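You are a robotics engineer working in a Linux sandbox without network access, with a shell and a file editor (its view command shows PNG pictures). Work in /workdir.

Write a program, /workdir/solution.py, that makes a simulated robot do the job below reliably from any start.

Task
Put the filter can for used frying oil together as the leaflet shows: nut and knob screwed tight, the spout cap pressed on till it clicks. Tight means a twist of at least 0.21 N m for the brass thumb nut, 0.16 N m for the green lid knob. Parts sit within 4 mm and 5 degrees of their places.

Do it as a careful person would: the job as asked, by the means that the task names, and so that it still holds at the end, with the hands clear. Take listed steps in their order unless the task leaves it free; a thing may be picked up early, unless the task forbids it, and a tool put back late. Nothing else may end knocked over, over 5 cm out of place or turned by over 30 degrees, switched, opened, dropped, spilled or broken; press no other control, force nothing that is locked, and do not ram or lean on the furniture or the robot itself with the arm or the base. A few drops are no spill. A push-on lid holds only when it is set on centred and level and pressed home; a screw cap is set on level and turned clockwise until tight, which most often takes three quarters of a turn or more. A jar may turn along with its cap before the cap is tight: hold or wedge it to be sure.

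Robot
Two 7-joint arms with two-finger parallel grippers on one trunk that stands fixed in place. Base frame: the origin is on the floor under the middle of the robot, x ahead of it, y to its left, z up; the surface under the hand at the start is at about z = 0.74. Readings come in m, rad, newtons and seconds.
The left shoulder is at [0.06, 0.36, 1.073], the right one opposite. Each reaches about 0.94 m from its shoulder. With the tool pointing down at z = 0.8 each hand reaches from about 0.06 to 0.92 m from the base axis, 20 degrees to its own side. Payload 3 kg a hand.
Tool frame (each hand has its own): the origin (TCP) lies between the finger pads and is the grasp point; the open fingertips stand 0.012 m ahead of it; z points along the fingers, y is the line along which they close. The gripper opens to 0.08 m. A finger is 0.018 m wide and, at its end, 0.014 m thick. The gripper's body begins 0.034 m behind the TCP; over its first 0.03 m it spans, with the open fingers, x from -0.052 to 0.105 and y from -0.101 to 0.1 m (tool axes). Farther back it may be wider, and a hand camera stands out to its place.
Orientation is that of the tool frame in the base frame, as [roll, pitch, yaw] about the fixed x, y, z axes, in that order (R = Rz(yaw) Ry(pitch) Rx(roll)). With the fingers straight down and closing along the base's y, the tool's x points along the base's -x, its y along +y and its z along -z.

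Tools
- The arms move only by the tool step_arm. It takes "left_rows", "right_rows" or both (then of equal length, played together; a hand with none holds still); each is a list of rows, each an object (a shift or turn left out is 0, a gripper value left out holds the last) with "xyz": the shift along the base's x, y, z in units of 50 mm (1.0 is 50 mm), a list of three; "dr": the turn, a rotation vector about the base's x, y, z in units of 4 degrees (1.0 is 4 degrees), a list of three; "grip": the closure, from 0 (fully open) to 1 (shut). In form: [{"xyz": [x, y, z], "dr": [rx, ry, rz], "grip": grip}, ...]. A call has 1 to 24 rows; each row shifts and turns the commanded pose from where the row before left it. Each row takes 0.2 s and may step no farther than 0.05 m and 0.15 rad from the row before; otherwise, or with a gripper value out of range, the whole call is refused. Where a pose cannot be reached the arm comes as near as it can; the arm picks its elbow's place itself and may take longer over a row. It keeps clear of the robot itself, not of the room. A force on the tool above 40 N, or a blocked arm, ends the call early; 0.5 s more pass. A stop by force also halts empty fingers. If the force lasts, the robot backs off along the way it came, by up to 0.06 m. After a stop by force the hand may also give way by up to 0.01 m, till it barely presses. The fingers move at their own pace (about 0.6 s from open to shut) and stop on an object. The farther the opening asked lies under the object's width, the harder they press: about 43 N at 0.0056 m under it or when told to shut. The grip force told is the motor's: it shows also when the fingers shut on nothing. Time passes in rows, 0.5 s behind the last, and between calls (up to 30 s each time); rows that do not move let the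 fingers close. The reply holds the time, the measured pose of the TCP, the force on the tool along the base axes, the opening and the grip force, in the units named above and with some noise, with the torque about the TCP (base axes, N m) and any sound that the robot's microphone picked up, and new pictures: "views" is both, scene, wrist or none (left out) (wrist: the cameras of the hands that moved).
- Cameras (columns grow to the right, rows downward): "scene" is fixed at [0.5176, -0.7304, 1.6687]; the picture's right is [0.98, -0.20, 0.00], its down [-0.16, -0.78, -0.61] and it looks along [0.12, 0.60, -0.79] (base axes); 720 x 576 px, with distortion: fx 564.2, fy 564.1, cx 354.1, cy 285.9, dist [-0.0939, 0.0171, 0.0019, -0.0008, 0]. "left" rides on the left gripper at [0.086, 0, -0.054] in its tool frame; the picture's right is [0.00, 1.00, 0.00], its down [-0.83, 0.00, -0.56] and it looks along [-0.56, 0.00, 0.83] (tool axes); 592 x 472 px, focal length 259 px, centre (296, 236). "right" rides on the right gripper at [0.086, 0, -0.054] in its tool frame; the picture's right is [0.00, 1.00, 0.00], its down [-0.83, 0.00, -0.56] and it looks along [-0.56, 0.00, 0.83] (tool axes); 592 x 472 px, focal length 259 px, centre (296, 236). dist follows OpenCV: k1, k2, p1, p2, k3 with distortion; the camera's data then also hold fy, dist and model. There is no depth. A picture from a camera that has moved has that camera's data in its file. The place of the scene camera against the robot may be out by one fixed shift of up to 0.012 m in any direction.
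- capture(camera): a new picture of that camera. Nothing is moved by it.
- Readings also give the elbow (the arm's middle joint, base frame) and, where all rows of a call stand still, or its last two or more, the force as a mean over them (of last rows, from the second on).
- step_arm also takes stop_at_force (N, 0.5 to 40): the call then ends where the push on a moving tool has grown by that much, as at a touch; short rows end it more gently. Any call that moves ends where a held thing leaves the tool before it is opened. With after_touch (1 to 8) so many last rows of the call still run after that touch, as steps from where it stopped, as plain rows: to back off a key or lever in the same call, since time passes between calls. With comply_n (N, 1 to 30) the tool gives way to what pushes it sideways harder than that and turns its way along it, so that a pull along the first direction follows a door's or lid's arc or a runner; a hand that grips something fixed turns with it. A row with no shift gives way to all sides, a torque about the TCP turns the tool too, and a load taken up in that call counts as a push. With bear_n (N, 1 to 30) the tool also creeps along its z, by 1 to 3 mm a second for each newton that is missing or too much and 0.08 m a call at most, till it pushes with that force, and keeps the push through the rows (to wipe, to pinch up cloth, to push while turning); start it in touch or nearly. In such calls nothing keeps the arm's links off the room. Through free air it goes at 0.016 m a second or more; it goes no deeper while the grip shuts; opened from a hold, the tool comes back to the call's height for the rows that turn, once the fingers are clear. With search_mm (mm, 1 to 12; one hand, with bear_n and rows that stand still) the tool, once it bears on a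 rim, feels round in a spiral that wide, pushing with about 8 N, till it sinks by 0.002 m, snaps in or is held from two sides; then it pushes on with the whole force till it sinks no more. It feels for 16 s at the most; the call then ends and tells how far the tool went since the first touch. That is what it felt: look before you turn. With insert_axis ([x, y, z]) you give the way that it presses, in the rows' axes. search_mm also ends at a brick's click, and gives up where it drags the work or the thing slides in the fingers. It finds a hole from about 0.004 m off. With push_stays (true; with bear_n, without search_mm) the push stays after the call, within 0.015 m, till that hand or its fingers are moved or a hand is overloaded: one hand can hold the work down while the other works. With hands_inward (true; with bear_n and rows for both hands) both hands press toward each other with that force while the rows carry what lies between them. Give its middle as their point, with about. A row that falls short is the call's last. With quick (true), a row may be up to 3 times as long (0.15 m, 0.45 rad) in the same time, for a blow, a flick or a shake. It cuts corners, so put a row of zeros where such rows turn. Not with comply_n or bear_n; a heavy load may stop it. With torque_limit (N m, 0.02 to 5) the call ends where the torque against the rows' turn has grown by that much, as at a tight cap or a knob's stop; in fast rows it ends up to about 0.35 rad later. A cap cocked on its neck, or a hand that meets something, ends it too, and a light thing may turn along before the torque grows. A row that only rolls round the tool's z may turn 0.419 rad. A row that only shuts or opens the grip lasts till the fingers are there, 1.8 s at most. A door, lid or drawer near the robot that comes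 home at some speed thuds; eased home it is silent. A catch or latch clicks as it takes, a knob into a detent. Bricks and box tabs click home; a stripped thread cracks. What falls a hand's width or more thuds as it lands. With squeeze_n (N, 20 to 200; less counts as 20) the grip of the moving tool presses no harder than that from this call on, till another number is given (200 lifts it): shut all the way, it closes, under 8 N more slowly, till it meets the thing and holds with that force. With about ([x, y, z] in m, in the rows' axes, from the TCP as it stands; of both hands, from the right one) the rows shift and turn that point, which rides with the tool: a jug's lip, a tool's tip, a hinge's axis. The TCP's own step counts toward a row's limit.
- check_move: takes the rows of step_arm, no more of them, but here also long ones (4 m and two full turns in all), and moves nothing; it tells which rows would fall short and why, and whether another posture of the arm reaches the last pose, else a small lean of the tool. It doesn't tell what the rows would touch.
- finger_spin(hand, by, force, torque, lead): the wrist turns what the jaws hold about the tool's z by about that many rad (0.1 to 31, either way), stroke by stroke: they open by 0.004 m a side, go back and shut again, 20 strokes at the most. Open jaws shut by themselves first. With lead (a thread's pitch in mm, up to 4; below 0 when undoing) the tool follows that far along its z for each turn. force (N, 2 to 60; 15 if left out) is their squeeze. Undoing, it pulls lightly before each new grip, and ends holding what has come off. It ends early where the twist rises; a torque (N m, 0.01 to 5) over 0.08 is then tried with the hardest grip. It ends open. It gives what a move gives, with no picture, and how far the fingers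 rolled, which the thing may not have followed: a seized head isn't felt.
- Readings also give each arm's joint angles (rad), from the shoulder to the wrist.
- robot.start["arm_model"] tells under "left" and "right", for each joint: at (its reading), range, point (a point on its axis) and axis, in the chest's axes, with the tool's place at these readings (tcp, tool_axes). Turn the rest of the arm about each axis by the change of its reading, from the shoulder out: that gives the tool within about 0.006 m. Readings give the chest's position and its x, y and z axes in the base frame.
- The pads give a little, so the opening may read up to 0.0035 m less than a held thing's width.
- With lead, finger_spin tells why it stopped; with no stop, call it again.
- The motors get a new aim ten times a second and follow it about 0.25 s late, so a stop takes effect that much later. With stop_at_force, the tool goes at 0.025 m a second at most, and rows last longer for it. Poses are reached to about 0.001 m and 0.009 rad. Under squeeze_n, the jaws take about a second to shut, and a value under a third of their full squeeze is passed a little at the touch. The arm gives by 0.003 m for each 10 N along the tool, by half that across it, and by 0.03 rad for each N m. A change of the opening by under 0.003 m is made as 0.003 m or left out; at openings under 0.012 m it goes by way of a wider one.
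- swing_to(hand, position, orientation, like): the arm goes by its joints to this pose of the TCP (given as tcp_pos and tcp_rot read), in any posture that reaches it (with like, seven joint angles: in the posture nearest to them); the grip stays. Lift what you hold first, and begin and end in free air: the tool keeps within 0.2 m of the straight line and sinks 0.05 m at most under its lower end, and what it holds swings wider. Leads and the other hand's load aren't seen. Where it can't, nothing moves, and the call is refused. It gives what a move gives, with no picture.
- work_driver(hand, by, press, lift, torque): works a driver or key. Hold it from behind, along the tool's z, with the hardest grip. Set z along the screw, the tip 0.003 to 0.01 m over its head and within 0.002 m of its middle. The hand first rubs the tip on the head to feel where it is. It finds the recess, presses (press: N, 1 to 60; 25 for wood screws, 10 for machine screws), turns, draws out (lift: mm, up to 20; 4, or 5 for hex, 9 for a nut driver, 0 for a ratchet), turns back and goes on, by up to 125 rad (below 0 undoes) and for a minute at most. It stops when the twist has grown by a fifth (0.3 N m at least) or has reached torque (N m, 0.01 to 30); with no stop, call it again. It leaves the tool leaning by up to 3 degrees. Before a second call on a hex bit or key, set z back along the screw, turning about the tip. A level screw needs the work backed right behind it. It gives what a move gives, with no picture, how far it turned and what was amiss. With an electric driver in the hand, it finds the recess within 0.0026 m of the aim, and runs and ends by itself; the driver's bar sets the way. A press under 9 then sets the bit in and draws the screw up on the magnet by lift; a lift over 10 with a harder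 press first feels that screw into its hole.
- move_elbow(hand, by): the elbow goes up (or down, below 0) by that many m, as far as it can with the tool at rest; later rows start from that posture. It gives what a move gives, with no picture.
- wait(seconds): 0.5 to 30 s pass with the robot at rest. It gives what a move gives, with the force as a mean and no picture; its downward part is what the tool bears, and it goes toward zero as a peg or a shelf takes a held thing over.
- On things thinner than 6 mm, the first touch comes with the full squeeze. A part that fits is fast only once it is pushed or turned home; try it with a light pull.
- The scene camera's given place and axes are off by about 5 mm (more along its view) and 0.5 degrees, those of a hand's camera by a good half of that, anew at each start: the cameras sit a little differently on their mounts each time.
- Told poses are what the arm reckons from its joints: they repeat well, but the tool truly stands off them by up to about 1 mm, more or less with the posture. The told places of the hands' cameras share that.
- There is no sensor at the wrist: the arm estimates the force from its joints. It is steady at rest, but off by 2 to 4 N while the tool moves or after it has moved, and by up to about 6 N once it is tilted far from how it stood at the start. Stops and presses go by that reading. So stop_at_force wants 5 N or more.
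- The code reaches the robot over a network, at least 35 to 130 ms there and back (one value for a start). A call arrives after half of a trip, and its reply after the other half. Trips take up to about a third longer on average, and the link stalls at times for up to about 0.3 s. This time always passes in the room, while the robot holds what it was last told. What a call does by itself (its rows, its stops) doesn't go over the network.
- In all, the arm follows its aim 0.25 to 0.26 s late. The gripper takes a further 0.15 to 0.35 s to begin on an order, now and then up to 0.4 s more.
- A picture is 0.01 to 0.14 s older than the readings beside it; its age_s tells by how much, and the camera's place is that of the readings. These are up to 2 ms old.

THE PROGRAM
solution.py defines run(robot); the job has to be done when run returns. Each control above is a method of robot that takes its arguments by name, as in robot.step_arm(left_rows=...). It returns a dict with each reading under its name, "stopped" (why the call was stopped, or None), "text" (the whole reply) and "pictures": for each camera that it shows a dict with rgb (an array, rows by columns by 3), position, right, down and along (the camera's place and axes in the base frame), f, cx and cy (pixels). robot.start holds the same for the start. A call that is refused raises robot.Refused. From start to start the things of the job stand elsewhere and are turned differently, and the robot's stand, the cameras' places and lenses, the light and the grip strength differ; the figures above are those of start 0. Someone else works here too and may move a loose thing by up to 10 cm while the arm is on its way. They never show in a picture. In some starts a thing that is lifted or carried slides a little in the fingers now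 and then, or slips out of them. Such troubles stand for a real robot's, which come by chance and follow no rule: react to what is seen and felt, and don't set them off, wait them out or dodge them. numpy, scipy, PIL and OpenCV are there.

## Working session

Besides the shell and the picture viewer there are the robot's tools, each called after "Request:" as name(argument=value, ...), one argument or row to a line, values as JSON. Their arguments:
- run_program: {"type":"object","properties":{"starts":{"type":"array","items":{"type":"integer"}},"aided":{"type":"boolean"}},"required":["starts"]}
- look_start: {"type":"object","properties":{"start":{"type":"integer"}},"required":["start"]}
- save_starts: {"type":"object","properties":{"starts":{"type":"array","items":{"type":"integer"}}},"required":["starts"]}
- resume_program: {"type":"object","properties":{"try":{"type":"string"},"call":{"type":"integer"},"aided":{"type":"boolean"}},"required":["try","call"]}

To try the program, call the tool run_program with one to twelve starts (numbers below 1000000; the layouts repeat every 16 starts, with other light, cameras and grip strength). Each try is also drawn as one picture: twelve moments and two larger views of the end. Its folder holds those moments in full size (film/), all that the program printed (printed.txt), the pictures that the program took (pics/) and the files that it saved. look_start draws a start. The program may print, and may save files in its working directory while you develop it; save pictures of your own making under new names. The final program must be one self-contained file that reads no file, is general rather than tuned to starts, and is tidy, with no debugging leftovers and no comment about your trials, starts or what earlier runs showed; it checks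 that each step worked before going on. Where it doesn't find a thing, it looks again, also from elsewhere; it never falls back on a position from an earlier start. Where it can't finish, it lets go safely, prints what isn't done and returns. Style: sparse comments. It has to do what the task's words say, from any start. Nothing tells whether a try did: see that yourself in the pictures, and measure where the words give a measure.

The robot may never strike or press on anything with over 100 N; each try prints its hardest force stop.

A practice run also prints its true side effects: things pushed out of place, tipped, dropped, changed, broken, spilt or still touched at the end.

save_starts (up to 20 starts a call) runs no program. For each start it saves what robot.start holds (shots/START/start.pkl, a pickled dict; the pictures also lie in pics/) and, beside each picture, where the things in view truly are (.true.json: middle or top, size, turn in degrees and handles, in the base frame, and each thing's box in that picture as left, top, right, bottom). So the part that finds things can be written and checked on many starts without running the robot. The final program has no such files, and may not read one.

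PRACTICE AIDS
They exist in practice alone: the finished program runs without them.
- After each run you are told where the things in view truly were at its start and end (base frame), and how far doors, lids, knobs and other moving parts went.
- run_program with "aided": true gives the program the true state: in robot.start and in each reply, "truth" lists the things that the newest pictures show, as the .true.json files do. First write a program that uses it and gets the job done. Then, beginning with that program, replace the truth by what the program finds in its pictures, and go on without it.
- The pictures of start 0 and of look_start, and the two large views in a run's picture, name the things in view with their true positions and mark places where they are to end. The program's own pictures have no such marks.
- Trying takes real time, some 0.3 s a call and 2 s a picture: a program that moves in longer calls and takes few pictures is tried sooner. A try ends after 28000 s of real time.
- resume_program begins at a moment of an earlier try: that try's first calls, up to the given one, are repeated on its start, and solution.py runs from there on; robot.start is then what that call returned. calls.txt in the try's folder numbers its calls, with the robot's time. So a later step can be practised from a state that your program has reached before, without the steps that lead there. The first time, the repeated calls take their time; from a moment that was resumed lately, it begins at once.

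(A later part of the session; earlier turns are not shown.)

View /workdir/w/a.png

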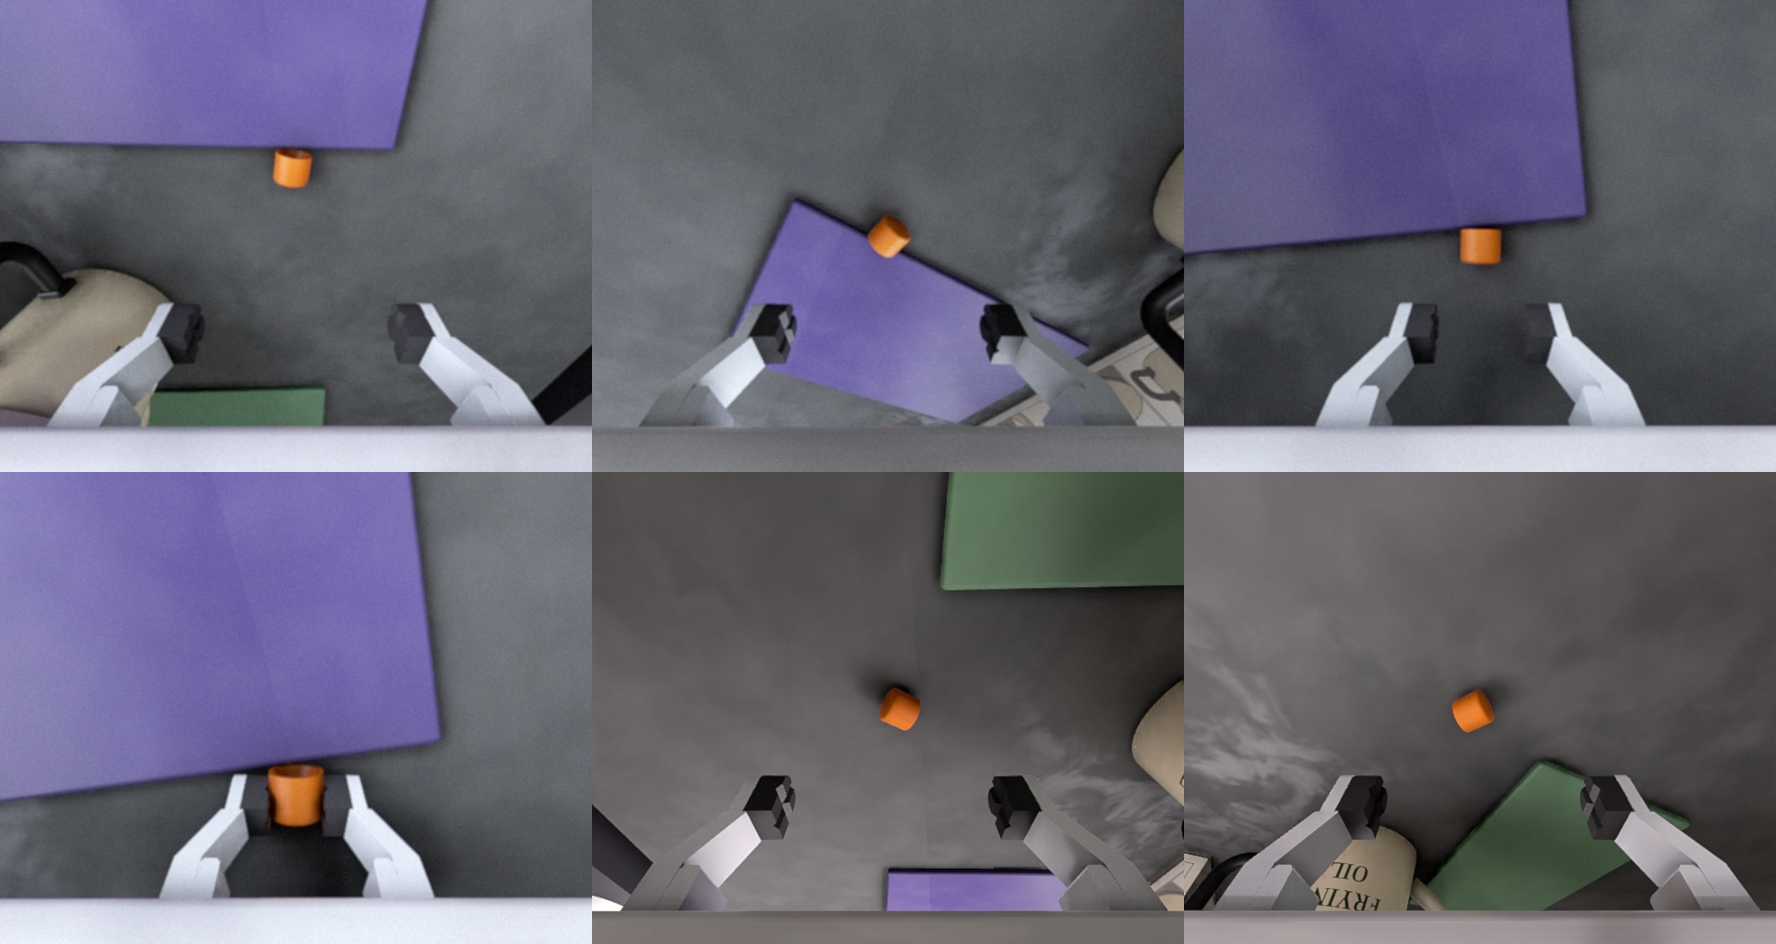

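```bash
cd /workdir && wc -l src/*.py && cat src/a_base.py src/b_parts.py
```

```text
   99 src/a_base.py
  102 src/b_parts.py
  218 src/c_camera.py
   63 src/d_fit.py
  241 src/e_find.py
  152 src/f_arm.py
  154 src/g_scene.py
  265 src/h_plan.py
  553 src/i_job.py
 1847 total
"""Puts the filter can together: bowl, cartridge, nut, sieve, lid, knob, spout cap."""
from collections import namedtuple
from copy import copy
from functools import cached_property
from itertools import chain, islice, product

import cv2
import numpy as np
from scipy.spatial import cKDTree
from scipy.spatial.distance import cdist
from scipy.spatial.transform import Rotation

MM, DEG = 0.001, np.pi / 180
TABLE, BOARD = 0.74, 0.008
UP = np.array([0.0, 0.0, 1.0])
DOWN = np.diag([-1.0, 1.0, -1.0])
SIDE = {"left": 1, "right": -1}
OTHER = {"left": "right", "right": "left"}
norm = np.linalg.norm


class Trouble(Exception):
    """A step did not work out and may be tried again."""


class Lost(Trouble):
    """Something is not where it was last seen; views are the pictures that show it."""

    def __init__(self, text, views=()):
        super().__init__(text)
        self.views = list(views)


def vec(*values):
    return np.array(values, float)


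def unit(v):
    return v / (norm(v, axis=-1, keepdims=True) + 1e-12)


def flat(v):
    return v * [1, 1, 0]


def heading(angle):
    return np.stack([np.cos(angle), np.sin(angle), 0 * angle], -1)


def circle(n):
    return heading(np.arange(n) * 2 * np.pi / n)


def bearing(v):
    return np.arctan2(v[1], v[0])


def wrap(angle):
    return (angle + np.pi) % (2 * np.pi) - np.pi


def rot(rotvec):
    return Rotation.from_rotvec(rotvec).as_matrix()


def rotvec(R):
    return Rotation.from_matrix(R).as_rotvec()


def between(a, b):
    return np.arccos(np.clip(a @ b, -1, 1))


def swing(a, b):
    """The least rotation that takes direction a to direction b."""
    axis = np.cross(a, b)
    if norm(axis) < 1e-9:
        axis = np.cross(a, [0.6, 0.64, 0.48])
    return rot(unit(axis) * between(a, b))


class Pose(namedtuple("Pose", "foot axis")):
    """Where a round part is: the middle of its underside, and its upward axis."""

    def at(self, height):
        return self.foot + height * self.axis

    def tilt(self):
        return between(self.axis, UP)

    def out_of(self, p, R):
        return Pose(p + R @ self.foot, R @ self.axis)

    def into(self, p, R):
        return Pose((self.foot - p) @ R, self.axis @ R)


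def stands(pose):
    return pose.tilt() < 25 * DEG
class Part:
    """A solid of revolution.

    outline: its section as (radius, height) corners in mm, counter-clockwise.
    rings: the corners that show as edges, each with its brighter side (1 inside, -1 outside, 0 either).
    walls: the corners from which an outer wall rises.
    seat: the height of its underside above the can's, once it is fitted.
    under: the rings that show from below, if they are others.
    """

    def __init__(self, name, outline, rings, walls, seat, under=None):
        self.name, self.rings, self.walls, self.under = name, rings, walls, under or rings
        self.outline, self.seat = np.array(outline) * MM, seat * MM
        self.radius, self.height = self.outline.max(0)
        self.small = self.radius < 0.04
        self.run = np.roll(self.outline, -1, 0) - self.outline

    def middle(self, pose):
        return pose.at(self.height / 2)

    def lowest(self, pose):
        return pose.foot[2] + (self.outline @ vec(-norm(pose.axis[:2]), pose.axis[2])).min()

    @cached_property
    def skin(self):
        rings = [a + run * t for a, run in zip(self.outline, self.run)
                 for t in np.linspace(0, 1, int(norm(run) / 0.009) + 1, endpoint=False)]
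        return np.vstack([r * circle(max(12, int(r / MM))) + h * UP for r, h in rings])

    def surface(self, pose):
        return pose.foot + self.skin @ swing(UP, pose.axis).T

    def contour(self, pose, eye, spacing):
        """Points on the edges seen from eye, with their tangents and brighter sides."""
        frame = swing(UP, pose.axis)
        e = (eye - pose.foot) @ frame
        points, tangents, sides = [], [], []
        for k, side in (self.rings if e[2] > self.height / 2 else self.under).items():
            r, h = self.outline[k]
            n = int(np.clip(2 * np.pi * r / spacing, 10, 110))
            a = np.arange(n) * 2 * np.pi / n
            points.append(r * heading(a) + h * UP)
            tangents.append(heading(a + np.pi / 2) * np.sign(e[2] - h))
            sides.append(np.full(n, side))
        for k in self.walls:
            (r, h), (dr, dh) = self.outline[k], self.run[k]
            cos = (r + (e[2] - h) * dr / dh) / (norm(e[:2]) + 1e-9)
            if abs(cos) < 1:
                t = np.linspace(0.15, 0.85, int(np.clip(dh * np.sqrt(1 - cos ** 2) / spacing, 2, 14)))[:, None]
                for a in bearing(e) + np.arccos(cos) * vec(1, -1):
                    points.append((r + t * dr) * heading(a) + (h + t * dh) * UP)
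                    tangents.append(np.tile(unit(dr * heading(a) + dh * UP), (len(t), 1)))
                    sides.append(np.zeros(len(t)))
        return pose.foot + np.vstack(points) @ frame.T, np.vstack(tangents) @ frame.T, np.concatenate(sides)

    def hides(self, pose, points, eye):
        """Whether the part lies between each of the points and eye."""
        frame = swing(UP, pose.axis)
        o, d = (points - pose.foot) @ frame, unit(eye - points) @ frame
        (r0, h0), (dr, dh) = self.outline.T, self.run.T
        u, v = dh * r0 + dr * (o[:, 2:] - h0), dr * d[:, 2:]
        a = dh ** 2 * (d[:, :2] ** 2).sum(1)[:, None] - v * v
        b = dh ** 2 * (o[:, :2] * d[:, :2]).sum(1)[:, None] - u * v
        c = dh ** 2 * (o[:, :2] ** 2).sum(1)[:, None] - u * u
        disc = np.where(dh == 0, 0, b * b - a * c)
        hidden = np.zeros(len(points), bool)
        for sign in (1, -1):
            t = (sign * np.sqrt(np.abs(disc)) - b) / (a + 1e-30)
            q = o[:, None] + t[..., None] * d[:, None]
            s = ((norm(q[..., :2], axis=2) - r0) * dr + (q[..., 2] - h0) * dh) / (dr ** 2 + dh ** 2)
            met = (disc >= 0) & ((u + v * t) * dh >= 0) & (s > 0) & (s < 1)
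            hidden |= (met & (t > 0.8 * MM)).any(1)
        return hidden


CAN = Part("can", [(0, 0), (57, 0), (59.8, 2.5), (60.1, 110), (57.4, 110), (57.4, 3), (0, 3)],
           {2: 0, 3: 1, 4: -1}, [2], 0)
BOWL = Part("bowl", [(0, 0), (34, 0), (34, 15), (54.5, 15), (55, 30), (66.8, 30), (66.6, 80), (64.2, 80), (64.2, 33),
                     (52, 33), (52, 22), (31, 21), (31, 4), (3.3, 4), (3.3, 44.5), (0, 44.5)],
            {6: 1, 7: -1, 11: 0, 14: 0}, [], 80, {1: 0, 3: 0, 5: 0})
CARTRIDGE = Part("cartridge", [(4.5, 2), (6.1, 0), (28.1, 0), (29, 1), (29, 3.5), (29, 24.5), (29, 27), (28.1, 28),
                               (6.1, 28), (4.5, 26)],
                 {4: 0, 7: 0, 8: 0}, [4], 84, {1: 0, 2: 0, 5: 0})
NUT = Part("nut", [(5.2, 0), (10.7, 0), (10.7, 4.5), (14.7, 4.5), (14.8, 18), (4.1, 18), (4.1, 2)],
           {0: 0, 1: 0, 3: 0, 4: 0, 5: 0}, [3], 112)
SIEVE = Part("sieve", [(0, 0), (55, 0), (62, 24.5), (70, 24.5), (70.2, 27), (59.7, 26.7), (54, 3), (0, 3)],
             {4: 0, 5: 0}, [], 136, {1: 0, 3: 0})
LID = Part("lid", [(54, 1), (55.5, 1), (55.5, 7), (68, 7), (68.2, 11), (12.9, 17), (12.9, 26.6), (3, 26.6), (3, 37),
                   (0, 37), (0, 7), (54, 7)],
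           {4: 0, 5: 0, 6: 0}, [5], 156, {0: 0, 3: 0})
KNOB = Part("knob", [(0, 0), (11.3, 0), (11.3, 15), (15.5, 15.5), (15.7, 27), (12, 29), (0, 30)],
            {1: 0, 3: 0, 4: 0}, [1, 3], 182)
CAP = Part("cap", [(7.5, 0), (11, 0), (11, 17.2), (9, 18), (0, 18), (0, 16), (7.5, 16)],
           {0: 0, 1: 0, 2: 0}, [1], 96)
SPOUT = Part("spout", [(0, 0), (9.5, 0), (9.5, 5), (7.2, 5), (7.2, 17), (5, 17), (5, 7), (0, 7)],
             {2: 0, 3: 0, 4: 0, 5: 0}, [3], 91)
STEPS = [BOWL, CARTRIDGE, NUT, SIEVE, LID, KNOB, CAP]
SPOUT_REACH = 0.1055
# The middle lines of the spout and the handle: distance from the can's axis toward the spout, and height.
SPOUT_LINE = np.array([(65, 39), (75, 47), (88, 58), (97, 69), (103, 80)]) * MM
HANDLE_LINE = np.array([(-68, 92), (-80, 92), (-92, 92), (-103, 85), (-106, 72), (-106, 58), (-102, 45), (-88, 32),
                        (-72, 27)]) * MM
```

```bash
cd /workdir && cat src/c_camera.py src/d_fit.py src/e_find.py
```

```text
LENS = vec(0.086, 0, -0.054)
LENS_AXES = np.array([[0, 1, 0], [-0.82707, 0, -0.5621], [-0.5621, 0, 0.82707]]).T
# The white outline of a finger as its hand's camera sees it: pairs of ends, in mm from the pad's face.
FINGER_EDGES = np.array([
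    [(8.47, 9.2, 10.79), (8.18, 14.32, 10.9)], [(8.71, 14.42, 10.32), (9.08, 14.33, -8.55)],
    [(9.3, 15.99, -6.11), (10.52, 25.16, -21.91)], [(10.55, 25.14, -21.93), (10.51, 25.19, -34.0)],
    [(8.92, 9.23, -8.03), (8.88, 9.04, 10.34)], [(-8.99, 7.71, -5.46), (9.59, 7.81, -5.27)],
    [(-9.66, 12.23, -13.06), (-9.11, 7.81, -5.37)]]) * MM
FINGER_BOXES = np.array([
    [(-10, -0.5, -9.5), (10, 15.5, 12)], [(-11, 7, -14), (11, 21.5, -5)],
    [(-11, 11, -21), (11, 25.5, -12)], [(-12, 8, -40), (12, 26.5, -18)], [(-22, -45, -90), (22, 110, -34)]]) * MM
# Ranges of log brightness, hue and chroma.
COLOURS = {
    "can": ((-0.6, 1.2), (-10, 45), (0.06, 0.45)), "bowl": ((-3, 2), (-180, 180), (0, 0.3)),
    "cartridge": ((-0.4, 1.2), (0, 38), (0.26, 0.8)), "nut": ((-1.5, 1.2), (-8, 18), (0.55, 3)),
    "sieve": ((0.05, 2), (-180, 180), (0, 0.16)), "lid": ((0.3, 2), (-180, 180), (0, 0.3)),
    "knob": ((-1.5, 0.6), (-120, -78), (0.12, 0.8)), "cap": ((-1.2, 1.2), (17, 45), (0.6, 3)),
    "purple board": ((-0.7, 0.7), (145, 175), (0.17, 0.7)), "green board": ((-0.7, 0.7), (-80, -55), (0.15, 0.5)),
    "paper": ((0.2, 2), (-180, 180), (0, 0.25))}


def sample(image, uv):
    grid = uv.reshape(-1, uv.shape[-2], 2).astype(np.float32)
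    values = cv2.remap(image, grid[..., 0], grid[..., 1], cv2.INTER_LINEAR, borderMode=cv2.BORDER_REPLICATE)
    return values.reshape(uv.shape[:-1] + image.shape[2:])


def robust_step(J, misfit, prior, offset):
    """One Gauss-Newton step that gives little weight to stray points; prior pulls offset to zero."""
    weight = 1 / (1 + misfit ** 2 / 4) ** 2
    H = (J.T * weight) @ J + prior
    return np.linalg.solve(H, (J.T * weight) @ misfit - prior @ offset)


class Sight:
    """The geometry of a hand's camera at one pose of that hand."""

    def __init__(self, camera, p, R, opening, load=None):
        self.camera, self.tool, self.opening, self.load = camera, (p, R), opening, load
        self.f, self.centre, self.size = camera.f, camera.centre, camera.size
        self.mount(camera.shift)

    def mount(self, shift):
        p, R = self.tool
        self.eye, self.axes = p + R @ (LENS + shift[:3]), R @ LENS_AXES @ rot(shift[3:])

    def pixel(self, points):
        q = (points - self.eye) @ self.axes
        return q[..., :2] / np.maximum(q[..., 2:], 1e-4) * self.f + self.centre

    def ray(self, uv):
        d = (uv - self.centre) / self.f
        return np.concatenate([d, np.ones_like(d[..., :1])], -1) @ self.axes.T

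    def on_level(self, uv, z):
        d = self.ray(uv)
        return self.eye + d * (z - self.eye[2]) / np.minimum(d[..., 2:], -1e-3)

    def inside(self, uv):
        return ((uv > 3) & (uv < self.size - 4)).all(-1)

    def shows(self, points):
        """Whether the points are in the picture and clear of the hand's own fingers and load."""
        p, R = self.tool
        o, eye = (points - p) @ R, (self.eye - p) @ R
        boxes = FINGER_BOXES + [0, self.opening / 2, 0]
        boxes = np.vstack([boxes, boxes * [1, -1, 1]])
        t = (boxes - o[:, None, None]) / (eye - o + 1e-12)[:, None, None]
        hit = np.maximum(t.min(2).max(2), 0) < t.max(2).min(2)
        covered = hit.any(1) | (self.load.part.hides(self.load.hold, o, eye) if self.load else False)
        return self.inside(self.pixel(points)) & ~covered


class View(Sight):
    """A picture taken from a sight."""

    def __init__(self, rgb, *sight):
        super().__init__(*sight)
        self.smooth = cv2.GaussianBlur(rgb.astype(np.float32), (0, 0), 0.7)
        self.tones = self.smooth @ np.float32([[0.33, 1.1, 0.35], [0.34, -1.1, 0.35], [0.33, 0, -0.7]])

    @cached_property
    def free(self):
        """The pixels that the hand's own fingers and load leave free."""
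        p, R = self.tool
        mask = np.ones(self.smooth.shape[:2], np.uint8)
        solids = [np.array(list(product(*box.T))) * [1, side, 1]
                  for box, side in product(FINGER_BOXES + [0, self.opening / 2, 0], (1, -1))]
        for corners in solids + ([self.load.part.surface(self.load.hold)] if self.load else []):
            corners[:, 2] = np.maximum(corners[:, 2], -0.05)
            cv2.fillConvexPoly(mask, cv2.convexHull(self.pixel(p + corners @ R.T).astype(np.int32)), 0)
        return cv2.erode(mask, np.ones((5, 5), np.uint8)) > 0

    @cached_property
    def colours(self):
        """Log brightness, hue (degrees from yellow toward red) and chroma, all against the table's grey."""
        r, g, b = cv2.split(np.log((self.smooth + 10) / (self.camera.grey + 10)))
        red, yellow = r - g, (r + g) / 2 - b
        return cv2.merge([(r + g + b) / 3, np.degrees(np.arctan2(red, yellow)), np.hypot(red, yellow)])

    @cached_property
    def lines(self):
        return cv2.Canny(np.uint8(self.smooth), 25, 60, L2gradient=True) * self.free

    @cached_property
    def off_lines(self):
        return cv2.distanceTransform(np.uint8(self.lines == 0), cv2.DIST_L2, 3)

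    @cached_property
    def ellipses(self):
        """The ellipses that long smooth lines belong to, as maps from the unit circle to pixels."""
        ring, found = circle(48) + UP, []
        for line, n in product(cv2.findContours(self.lines, cv2.RETR_LIST, cv2.CHAIN_APPROX_NONE)[0], (70, 110, 170, 270)):
            for arc in (line[k:k + n, 0] for k in range(0, len(line) - n, n // 5)):
                centre, size, angle = cv2.fitEllipse(arc)
                if min(size) > 15 and 50 < max(size) < 450:
                    axes = rot(angle * DEG * UP)[:2, :2] * size / 2
                    if norm(np.linalg.solve(axes, (arc - centre).T), axis=0).std() * min(size) < 1.4:
                        oval = np.c_[axes, centre]
                        found.append((np.exp(-sample(self.off_lines, ring @ oval.T) ** 2 / 2).mean(), oval))
        kept = []
        for share, oval in sorted(found, key=lambda f: -f[0]):
            if share > 0.35 and all(cKDTree(ring @ other.T).query(ring @ oval.T)[0].mean() > 6 for other in kept):
                kept.append(oval)
        return kept

    def circles(self):
        """The circles that the ellipses may be: from the eye to the middle, in radii, and the axis toward the eye."""
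        for oval in self.ellipses:
            back = np.linalg.inv(self.axes @ np.vstack([(oval - np.outer(self.centre, UP)) / self.f, UP]))
            (c, b, a), frame = np.linalg.eigh(back.T @ np.diag([1, 1, -1]) @ back)
            line = frame[:, 0] * np.sign(frame[:, 0] @ self.axes[:, 2]) * np.sqrt((b - c) / (a - c))
            for aside in frame[:, 2] * vec(1, -1)[:, None] * np.sqrt((a - b) / (a - c)):
                yield line * np.sqrt(-a / c) - aside * np.sqrt(-c / a), -line - aside

    def mask(self, name):
        return cv2.inRange(self.colours, *zip(*COLOURS[name])) > 0

    def across(self, points, tangents):
        """The pixels of edge points, the edges' normals there, and pixels along those per metre of shift."""
        uv = self.pixel(points)
        t = unit(self.pixel(points + 1e-4 * tangents) - uv)
        n = np.stack([-t[:, 1], t[:, 0]], 1)
        depth = (points - self.eye) @ self.axes[:, 2:]
        slope = np.c_[n * self.f, -(n * (uv - self.centre)).sum(1)] / depth
        return uv, n, slope @ self.axes.T

    def contrast(self, uv, n, side, reach):
        """How much of an edge there is at half-pixel steps along each normal, from 0 to 1."""
        s = np.arange(-2 * reach - 2, 2 * reach + 3) / 2
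        tones = sample(self.tones, uv[:, None] + n[:, None] * s[:, None])
        step = tones[:, :-4] - tones[:, 4:]
        size = norm(step, axis=2) * (step[..., 0] * side[:, None] >= 0)
        return s[2:-2], size ** 2 / (size ** 2 + 1.2 * (tones[:, 2:-2, 0] + 20))

    def edges(self, uv, n, side, reach):
        """The offsets of the likeliest edges along the normals, and their strengths."""
        s, c = self.contrast(uv, n, side, reach + 1)
        peak = (c[:, 1:-1] >= c[:, :-2]) & (c[:, 1:-1] > c[:, 2:])
        worth = peak * c[:, 1:-1] * np.exp(-0.5 * (s[1:-1] / (0.8 * reach)) ** 2)
        k, i = worth.argmax(1), np.arange(len(uv))
        a, b, d = (np.sqrt(c[i, k + j] / (1 - c[i, k + j])) for j in range(3))
        fine = np.clip(0.5 * (a - d) / (a - 2 * b + d - 1e-9), -0.5, 0.5)
        return s[k + 1] + fine / 2, c[i, k + 1] * peak[i, k]


class Camera:
    """What a hand's camera is found to be like: its place on its mount, and the table's colour in it."""

    def __init__(self, picture):
        self.f, self.centre = picture["f"], vec(picture["cx"], picture["cy"]) - 0.5
        self.size = vec(*picture["rgb"].shape[1::-1])
        self.shift, self.grey = np.zeros(6), np.full(3, 100, np.float32)

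    @staticmethod
    def finger_edges(view):
        t = np.linspace(0.15, 0.85, 9)[:, None, None]
        a, b = FINGER_EDGES[:, 0], FINGER_EDGES[:, 1]
        points = (a + t * (b - a)).reshape(-1, 3) + [0, view.opening / 2, 0]
        tangents = np.tile(unit(b - a), (len(t), 1))
        p, R = view.tool
        return p + np.vstack([points, points * [1, -1, 1]]) @ R.T, np.vstack([tangents, tangents * [-1, 1, -1]]) @ R.T

    def calibrate(self, views):
        """Finds the mount from the fingers in the pictures; returns the share of their edges that fit."""
        grid = np.array(list(product(np.arange(-14, 15, 1.5) * MM, repeat=3)))
        score = 0
        for view in views:
            view.mount(np.zeros(6))
            points, tangents = self.finger_edges(view)
            n = view.across(points, tangents)[1]
            uv = view.pixel(points - (grid @ view.tool[1].T)[:, None])
            grey = cv2.GaussianBlur(view.tones[..., 0], (0, 0), 1.3)
            score += np.clip(sample(grey, uv + 2 * n) - sample(grey, uv - 2 * n), 0, 60).sum(1)
        self.shift = np.r_[grid[score.argmax()], 0, 0, 0]
        prior = np.diag(vec(4 * MM, 4 * MM, 4 * MM, 0.25 * DEG, 0.25 * DEG, 0.25 * DEG) ** -2)
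        for reach in (5, 4, 3, 2, 2, 2, 2):
            J, misfit = [], []
            for view in views:
                view.mount(self.shift)
                points, tangents = self.finger_edges(view)
                uv, n, slope = view.across(points, tangents)
                off, strength = view.edges(uv, n, -np.ones(len(uv)), reach)
                use = (strength > 0.5) & view.inside(uv + [0, 20])
                J.append(np.c_[-slope @ view.tool[1], np.cross(slope, points - view.eye) @ view.axes][use])
                misfit.append(off[use])
            noise = 0.15 * reach
            misfit = np.concatenate(misfit)
            self.shift = self.shift + robust_step(np.vstack(J) / noise, misfit / noise, prior, self.shift)
        floor = np.array([(x, y, TABLE) for x in np.arange(0.4, 0.85, 0.02) for y in np.arange(-0.45, 0.5, 0.02)])
        seen = []
        for view in views:
            view.mount(self.shift)
            seen.append(sample(view.smooth, view.pixel(floor[view.shows(floor)])))
        seen = np.vstack(seen) + 1
        cast = np.median(seen / seen.mean(1, keepdims=True), 0)
        self.grey = np.float32(cast * np.median(seen.mean(1)))
        return (np.abs(misfit) < 0.7).sum() / (len(views) * len(points))
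def seen_contour(part, pose, view, others):
    spacing = 3.5 * norm(part.middle(pose) - view.eye) / view.f
    points, tangents, sides = part.contour(pose, view.eye, spacing)
    keep = view.shows(points) & ~part.hides(pose, points, view.eye)
    for other, place in others:
        keep &= ~other.hides(place, points, view.eye)
    return points[keep], tangents[keep], sides[keep]


def shift_to_fit(part, pose, views, others, span):
    """The pose, shifted along the table by up to span to where its edges fit best."""
    steps = np.linspace(-span, span, 21)
    shifts = np.array([(x, y, 0) for x in steps for y in steps])
    score = -norm(shifts, axis=1) / span
    for view in views:
        points, tangents, sides = seen_contour(part, pose, view, others)
        if len(points):
            uv, n, slope = view.across(points, tangents)
            off = shifts @ slope.T
            s, c = view.contrast(uv, n, sides, int(min(np.abs(off).max(), 80)) + 1)
            c = cv2.GaussianBlur(c, (9, 1), 1.5)
            score += c[np.arange(len(uv)), np.clip(np.rint((off - s[0]) * 2).astype(int), 0, len(s) - 1)].sum(1)
    return Pose(pose.foot + shifts[score.argmax()], pose.axis)


def fit(part, guess, views, others=(), give=(0.01, 0.01, 0.004), lean=(0.1, 0.1, 0.1), axes=np.eye(3),
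        reaches=(5, 4, 3, 2, 2, 2)):
    """Fits a part's edges to the pictures; give and lean tell how sure the guess is, along and about axes."""
    prior = np.zeros((6, 6))
    prior[:3, :3], prior[3:, 3:] = (axes * vec(*give) ** -2) @ axes.T, (axes * vec(*lean) ** -2) @ axes.T
    pose, moved = guess, np.zeros(6)
    for reach in reaches:
        J, misfit = [np.zeros((0, 6))], [np.zeros(0)]
        for view in views:
            points, tangents, sides = seen_contour(part, pose, view, others)
            if len(points):
                uv, n, slope = view.across(points, tangents)
                off, strength = view.edges(uv, n, sides, reach)
                sure = strength / (0.3 * reach)
                J.append(np.c_[slope, np.cross(points - part.middle(pose), slope)] * sure[:, None])
                misfit.append(off * sure)
        across = np.eye(3) - np.outer(pose.axis, pose.axis)
        J = np.vstack(J)
        moved += robust_step(np.c_[J[:, :3], J[:, 3:] @ across], np.concatenate(misfit), prior, moved)
        axis = rot(moved[3:]) @ guess.axis
        pose = Pose(part.middle(guess) + moved[:3] - axis * part.height / 2, axis)
    return pose


def support(part, pose, views, others=()):
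    """For each edge point that ought to show, how well the pictures bear it out, from 0 to 1."""
    found = [np.zeros(0)]
    for view in views:
        points, tangents, sides = seen_contour(part, pose, view, others)
        if len(points):
            off, strength = view.edges(*view.across(points, tangents)[:2], sides, 2)
            found.append(strength * np.exp(-0.5 * (off / 1.1) ** 2))
    return np.concatenate(found)


def quality(part, pose, views, others=()):
    found = support(part, pose, views, others)
    return found.sum() / (len(found) + 5)
LIKE_ENOUGH, SURE = 0.52, 0.72
CELL = 0.0025
GRID = np.stack(np.meshgrid(np.arange(0.35, 1.15, CELL), np.arange(-0.62, 0.62, CELL), [0.0], indexing="ij"), -1)[:, :, 0]


def from_above(view, image, z):
    """The image as it falls on the level z of the grid, and where it does."""
    uv = view.pixel(GRID + z * UP)
    known = (sample(view.free.astype(np.float32), uv) > 0.99) & view.inside(uv)
    return sample(image.astype(np.float32), uv), known.astype(np.float32)


def share_from_above(views, colour, z):
    maps = [from_above(view, view.mask(colour), z) for view in views]
    return sum(m * known for m, known in maps) / (sum(known for _, known in maps) + 0.01)


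def over(image, kernel):
    return cv2.filter2D(np.float32(image), -1, np.float32(kernel))


def peaks(score, spots):
    while score.max() > 0.06:
        spot = spots[np.unravel_index(score.argmax(), score.shape)]
        score[norm(flat(spots - spot), axis=2) < 0.03] = 0
        yield spot


def colour_spots(part, views, heights):
    """The likeliest middles of a small part, by its colour, at the heights above the table."""
    n = int(2.3 * part.radius / CELL)
    radius = np.hypot(*np.mgrid[-n:n + 1, -n:n + 1]) * CELL / part.radius
    core, around = (zone / zone.sum() for zone in (radius < 1, (radius > 1.7) & (radius < 2.3)))
    scores = []
    for height in heights:
        maps = [from_above(view, view.mask(part.name), TABLE + height) for view in views]
        coloured, known = sum(m * known for m, known in maps), sum(known for _, known in maps)
        scores.append(over(coloured, core - around) / (over(known, core) + 0.3))
    return peaks(np.max(scores, 0), GRID + (TABLE + heights[np.argmax(scores, 0), None]) * UP)


def level_poses(part, views, base):
    """The likeliest poses of a large part that stands level on that base, by its rim."""
    r, h = max(part.outline, key=lambda corner: corner @ [1, 0.02])
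    n = int(1.1 * r / CELL)
    x, y = np.mgrid[-n:n + 1, -n:n + 1] * CELL
    band = np.exp(-0.5 * ((np.hypot(x, y) - r) / CELL) ** 2)
    edges, seen = 0, 0
    for view in views:
        grey, known = from_above(view, np.log(view.tones[..., 0] + 15), base + h)
        slope = cv2.Sobel(grey, -1, 1, 0) * 1j + cv2.Sobel(grey, -1, 0, 1)
        edges, seen = edges + slope ** 2 / (np.abs(slope) ** 2 + 0.3) * known, seen + known
    along = np.exp(2j * np.arctan2(y, x))
    score = (over(edges.real, band * along.real) + over(edges.imag, band * along.imag)) / band.sum()
    score /= over(seen, band / band.sum()) + 0.3
    return [Pose(spot, UP) for spot in islice(peaks(score, GRID + base * UP), 4)]


def rim_poses(part, views):
    """The poses in which one of a large part's rings would be one of the pictures' ellipses, the likeliest first."""
    found = []
    for view in views:
        for (middle, axis), (rings, sign) in product(view.circles(), ((part.rings, 1), (part.under, -1))):
            for r, h in part.outline[list(rings)]:
                if r > 0.05:
                    ring = view.eye + r * (middle + circle(32) @ swing(UP, axis).T)
                    found.append((on_lines(ring, views), Pose(view.eye + r * middle - h * sign * axis, sign * axis)))
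    return [pose for _, pose in sorted(found, key=lambda f: -f[0])]


def on_lines(points, views):
    """How near the points come to lines in all the pictures."""
    near = []
    for view in views:
        uv = view.pixel(points)
        near.append(np.exp(-sample(view.off_lines, uv) ** 2 / 8)[view.inside(uv)])
    near = np.concatenate(near)
    return near.sum() / (len(near) + 20)


def colour_match(part, pose, views, others):
    """How well the part's colour fills its outline and, for a small part, keeps within it."""
    both, either, middle = 0, 1, part.middle(pose)
    for view in views:
        if view.shows(middle[None])[0]:
            drawn = np.zeros(view.free.shape, np.uint8)
            hull = cv2.convexHull(np.rint(view.pixel(part.surface(pose)) * 8).astype(np.int32))
            cv2.fillConvexPoly(drawn, hull, 1, shift=3)
            inside, depth = drawn > 0, (middle - view.eye) @ view.axes[:, 2]
            if part.small:
                cv2.polylines(drawn, [hull], True, 1, int(np.clip(part.radius * view.f / depth, 2, 30)), shift=3)
            v, u = np.nonzero(drawn & view.free)
            v, u = v[::len(v) // 400 + 1], u[::len(u) // 400 + 1]
            seen = np.ones(len(u), bool)
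            for other, place in others if part.small else ():
                seen &= ~other.hides(place, view.eye + (depth - 0.7 * part.radius) * view.ray(np.c_[u, v]), view.eye)
            coloured, inside, weight = view.mask(part.name)[v, u], inside[v, u], 1 / depth / (len(u) + 1)
            both += 100 * weight * (coloured & inside & seen).sum()
            either += 100 * weight * ((coloured | inside) & seen).sum()
    return both / either


def resting_poses(part, spot, ground):
    """The usual ways in which a small part rests at the spot, each with a bonus for being likely."""
    under = ground(spot + part.radius * circle(16))
    ways = [(UP, 0.04)] + [(-UP, 0)] * (part is not CARTRIDGE)
    ways += [(unit(way + 0.25 * UP * (part is KNOB)), 0) for way in circle(12)]
    if np.ptp(under) > 0 and part is CARTRIDGE:
        ways.append((unit(UP - 0.16 * unit((under - under.mean()) @ circle(16))), 0.03))
    for axis, bonus in ways:
        yield at_spot(part, axis, spot, under.min() if abs(axis[2]) < 0.5 else under.mean()), bonus


def odd_poses(part, spot, ground):
    """Poses at all sorts of tilts, for a small part that rests on or against something."""
    for tilt, count in ((0, 1), (30, 6), (60, 10), (90, 12), (120, 10), (150, 6), (180, 1))[:4 if part is CARTRIDGE else 7]:
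        for way in circle(count):
            axis = np.sin(tilt * DEG) * way + np.cos(tilt * DEG) * UP
            yield at_spot(part, axis, spot, ground(spot[None])[0]), 0.02 if tilt == 0 else -0.02


def at_spot(part, axis, spot, floor):
    """The part with its middle at the spot; if that is near the floor, with its lowest point on it."""
    pose = Pose(spot - part.height / 2 * axis, axis)
    gap = part.lowest(pose) - floor
    return Pose(pose.foot - gap * UP * (gap < 0.012), axis)


def best_fit(part, guesses, views, ground, others):
    """The score and the pose of the best fit from the most promising guesses."""
    ranked = []
    for guess, bonus in guesses:
        pose = shift_to_fit(part, guess, views, others, 0.012)
        ranked.append((likeness(part, pose, views, others) + bonus, pose, bonus))
    best = (0, None)
    for _, pose, bonus in sorted(ranked, key=lambda r: -r[0])[:5]:
        height = 0.003 if part.lowest(pose) < TABLE + 0.012 else 0.01
        pose = fit(part, pose, views, others, give=(0.01, 0.01, height), lean=(0.15, 0.15, 0.25))
        pose = levelled(part, pose, views, ground, others)
        best = max(best, (likeness(part, pose, views, others) + bonus, pose), key=lambda b: b[0])
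    return best


def settle(part, spot, views, ground, others, thorough=True):
    """The score and the pose of a small part, with its middle near the spot, that explain the pictures best."""
    best = (0, None)
    if spot[2] < TABLE + 0.05:
        best = best_fit(part, resting_poses(part, flat(spot) + TABLE * UP, ground), views, ground, others)
    if thorough and best[0] < SURE:
        best = max(best, best_fit(part, odd_poses(part, spot, ground), views, ground, others), key=lambda b: b[0])
    score, pose = best
    if part is CARTRIDGE and pose and pose.axis[2] < 0:
        pose = Pose(pose.at(part.height), -pose.axis)
    return score, pose


def rim_fits(part, guesses, views, ground, others):
    """Scores and poses of a large part, fitted from those guesses that differ."""
    tried = []
    for guess in guesses:
        if all(norm(guess.foot - other.foot) + 0.07 * norm(guess.axis - other.axis) > 0.008 for other in tried):
            tried.append(guess)
            pose = shift_to_fit(part, guess, views, others, 0.015)
            pose = fit(part, pose, views, others, give=(0.01, 0.01, 0.008), lean=(0.15,) * 3, reaches=(7, 4, 3, 2, 2))
            yield likeness(part, pose, views, others) - 0.05 * (not stands(pose)), levelled(part, pose, views, ground, others)


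def levelled(part, pose, views, ground, others):
    """The pose fitted again as standing flat on one end, if that is how the part seems to stand."""
    middle, axis = part.middle(pose), np.sign(pose.axis[2]) * UP
    under = ground(middle + (part.radius - 2 * MM) * circle(24))
    level = flat(middle) + (under[0] + part.height / 2) * UP
    if between(axis, pose.axis) > (20 if part.radius < 0.02 else 3) * DEG or np.ptp(under) or middle[2] > level[2] + 5 * MM:
        return pose
    guess = Pose(level - part.height / 2 * axis, axis)
    return fit(part, guess, views, others, give=(0.005, 0.005, 0.05 * MM), lean=(1e-4,) * 3, reaches=(3, 2, 2))


def wrong_end(pose, views):
    """How much speaks against the cap being this way round: its top is even, its open end is shaded inside."""
    disc = np.vstack([r * circle(12) for r in vec(2, 4.5, 7) * MM]) @ swing(UP, pose.axis).T
    votes = []
    for view in views:
        facing = unit(view.eye - CAP.middle(pose)) @ pose.axis
        end = pose.at(CAP.height * (facing > 0)) + disc
        if abs(facing) > 0.35 and view.shows(end).all():
            spread = sample(view.colours[..., 0], view.pixel(end)).std()
            votes.append(np.clip((spread - 0.11) / 0.05, -1, 1) * np.sign(facing))
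    return max(0, np.mean(votes)) if votes else 0


def likeness(part, pose, views, others):
    edges, colour = quality(part, pose, views, others), colour_match(part, pose, views, others)
    if part is CAP:
        edges -= 0.4 * wrong_end(pose, views)
    return (edges + colour) / 2 if part.small else edges * min(1, colour / 0.45)


def find_board(views, colour):
    """The corners of a drying board, or None."""
    mask = np.uint8(share_from_above(views, colour, TABLE + BOARD) > 0.55)
    mask = cv2.morphologyEx(mask, cv2.MORPH_OPEN, np.ones((5, 5), np.uint8))
    outlines = [c for c in cv2.findContours(mask, cv2.RETR_EXTERNAL, cv2.CHAIN_APPROX_SIMPLE)[0]
                if cv2.contourArea(c) * CELL ** 2 > 0.003]
    if outlines:
        return GRID[0, 0, :2] + cv2.boxPoints(cv2.minAreaRect(np.vstack(outlines)))[:, ::-1] * CELL
    return None


def find_leaflet(views):
    """The middle of the leaflet's lower edge, and the level direction in which it leans away."""
    paper = np.float32(share_from_above(views, "paper", TABLE))
    along, found = np.linspace(-0.2, 0.2, 41)[:, None], []
    middles = GRID[140:270, :320:4].reshape(-1, 1, 3)
    for away in heading(np.arange(-10, 11) * DEG):
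        line = middles + along * np.cross(UP, away)

        def cover(depth):
            return sample(paper, ((line + depth * away - GRID[0, 0]) / CELL)[..., 1::-1]).mean(1)

        score = (cover(0.004) + cover(0.02)) / 2 - cover(-0.005) - 1.5 * (middles[:, 0, 0] - 0.8)
        score[cover(0.004) - cover(-0.005) < 0.4] = -np.inf
        found.append((score.max(), middles[score.argmax(), 0] + TABLE * UP, away))
    score, foot, away = max(found, key=lambda f: f[0])
    return (foot, away) if np.isfinite(score) else None


def find_spout(foot, views, others, known):
    """The level direction from the can's axis to its spout, near the known one unless that is zero."""
    ways, score = circle(360), 0
    for view, (line, bright) in product(views, ((SPOUT_LINE, 1), (HANDLE_LINE, -1))):
        points = foot + line[:, :1, None] * ways + line[:, 1:, None] * UP
        aside = unit(np.cross(np.gradient(points, axis=0), view.eye - points))
        a, b, c, d = (bright * sample(view.colours[..., 0], view.pixel(points + s * aside)) for s in vec(-12, -4, 4, 12) * MM)
        cream = bright * (sample(np.float32(view.mask("can")), view.pixel(points)) - 0.5)
        points = points.reshape(-1, 3)
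        seen = view.shows(points)
        for part, pose in others:
            seen &= ~part.hides(pose, points, view.eye)
        score += ((np.clip(np.minimum(b - a, c - d), 0, 0.5) + 0.15 * cream) * seen.reshape(a.shape)).sum(0)
    return ways[(sum(np.roll(score, k) for k in range(-2, 3)) + 25 * ways @ known).argmax()]
```

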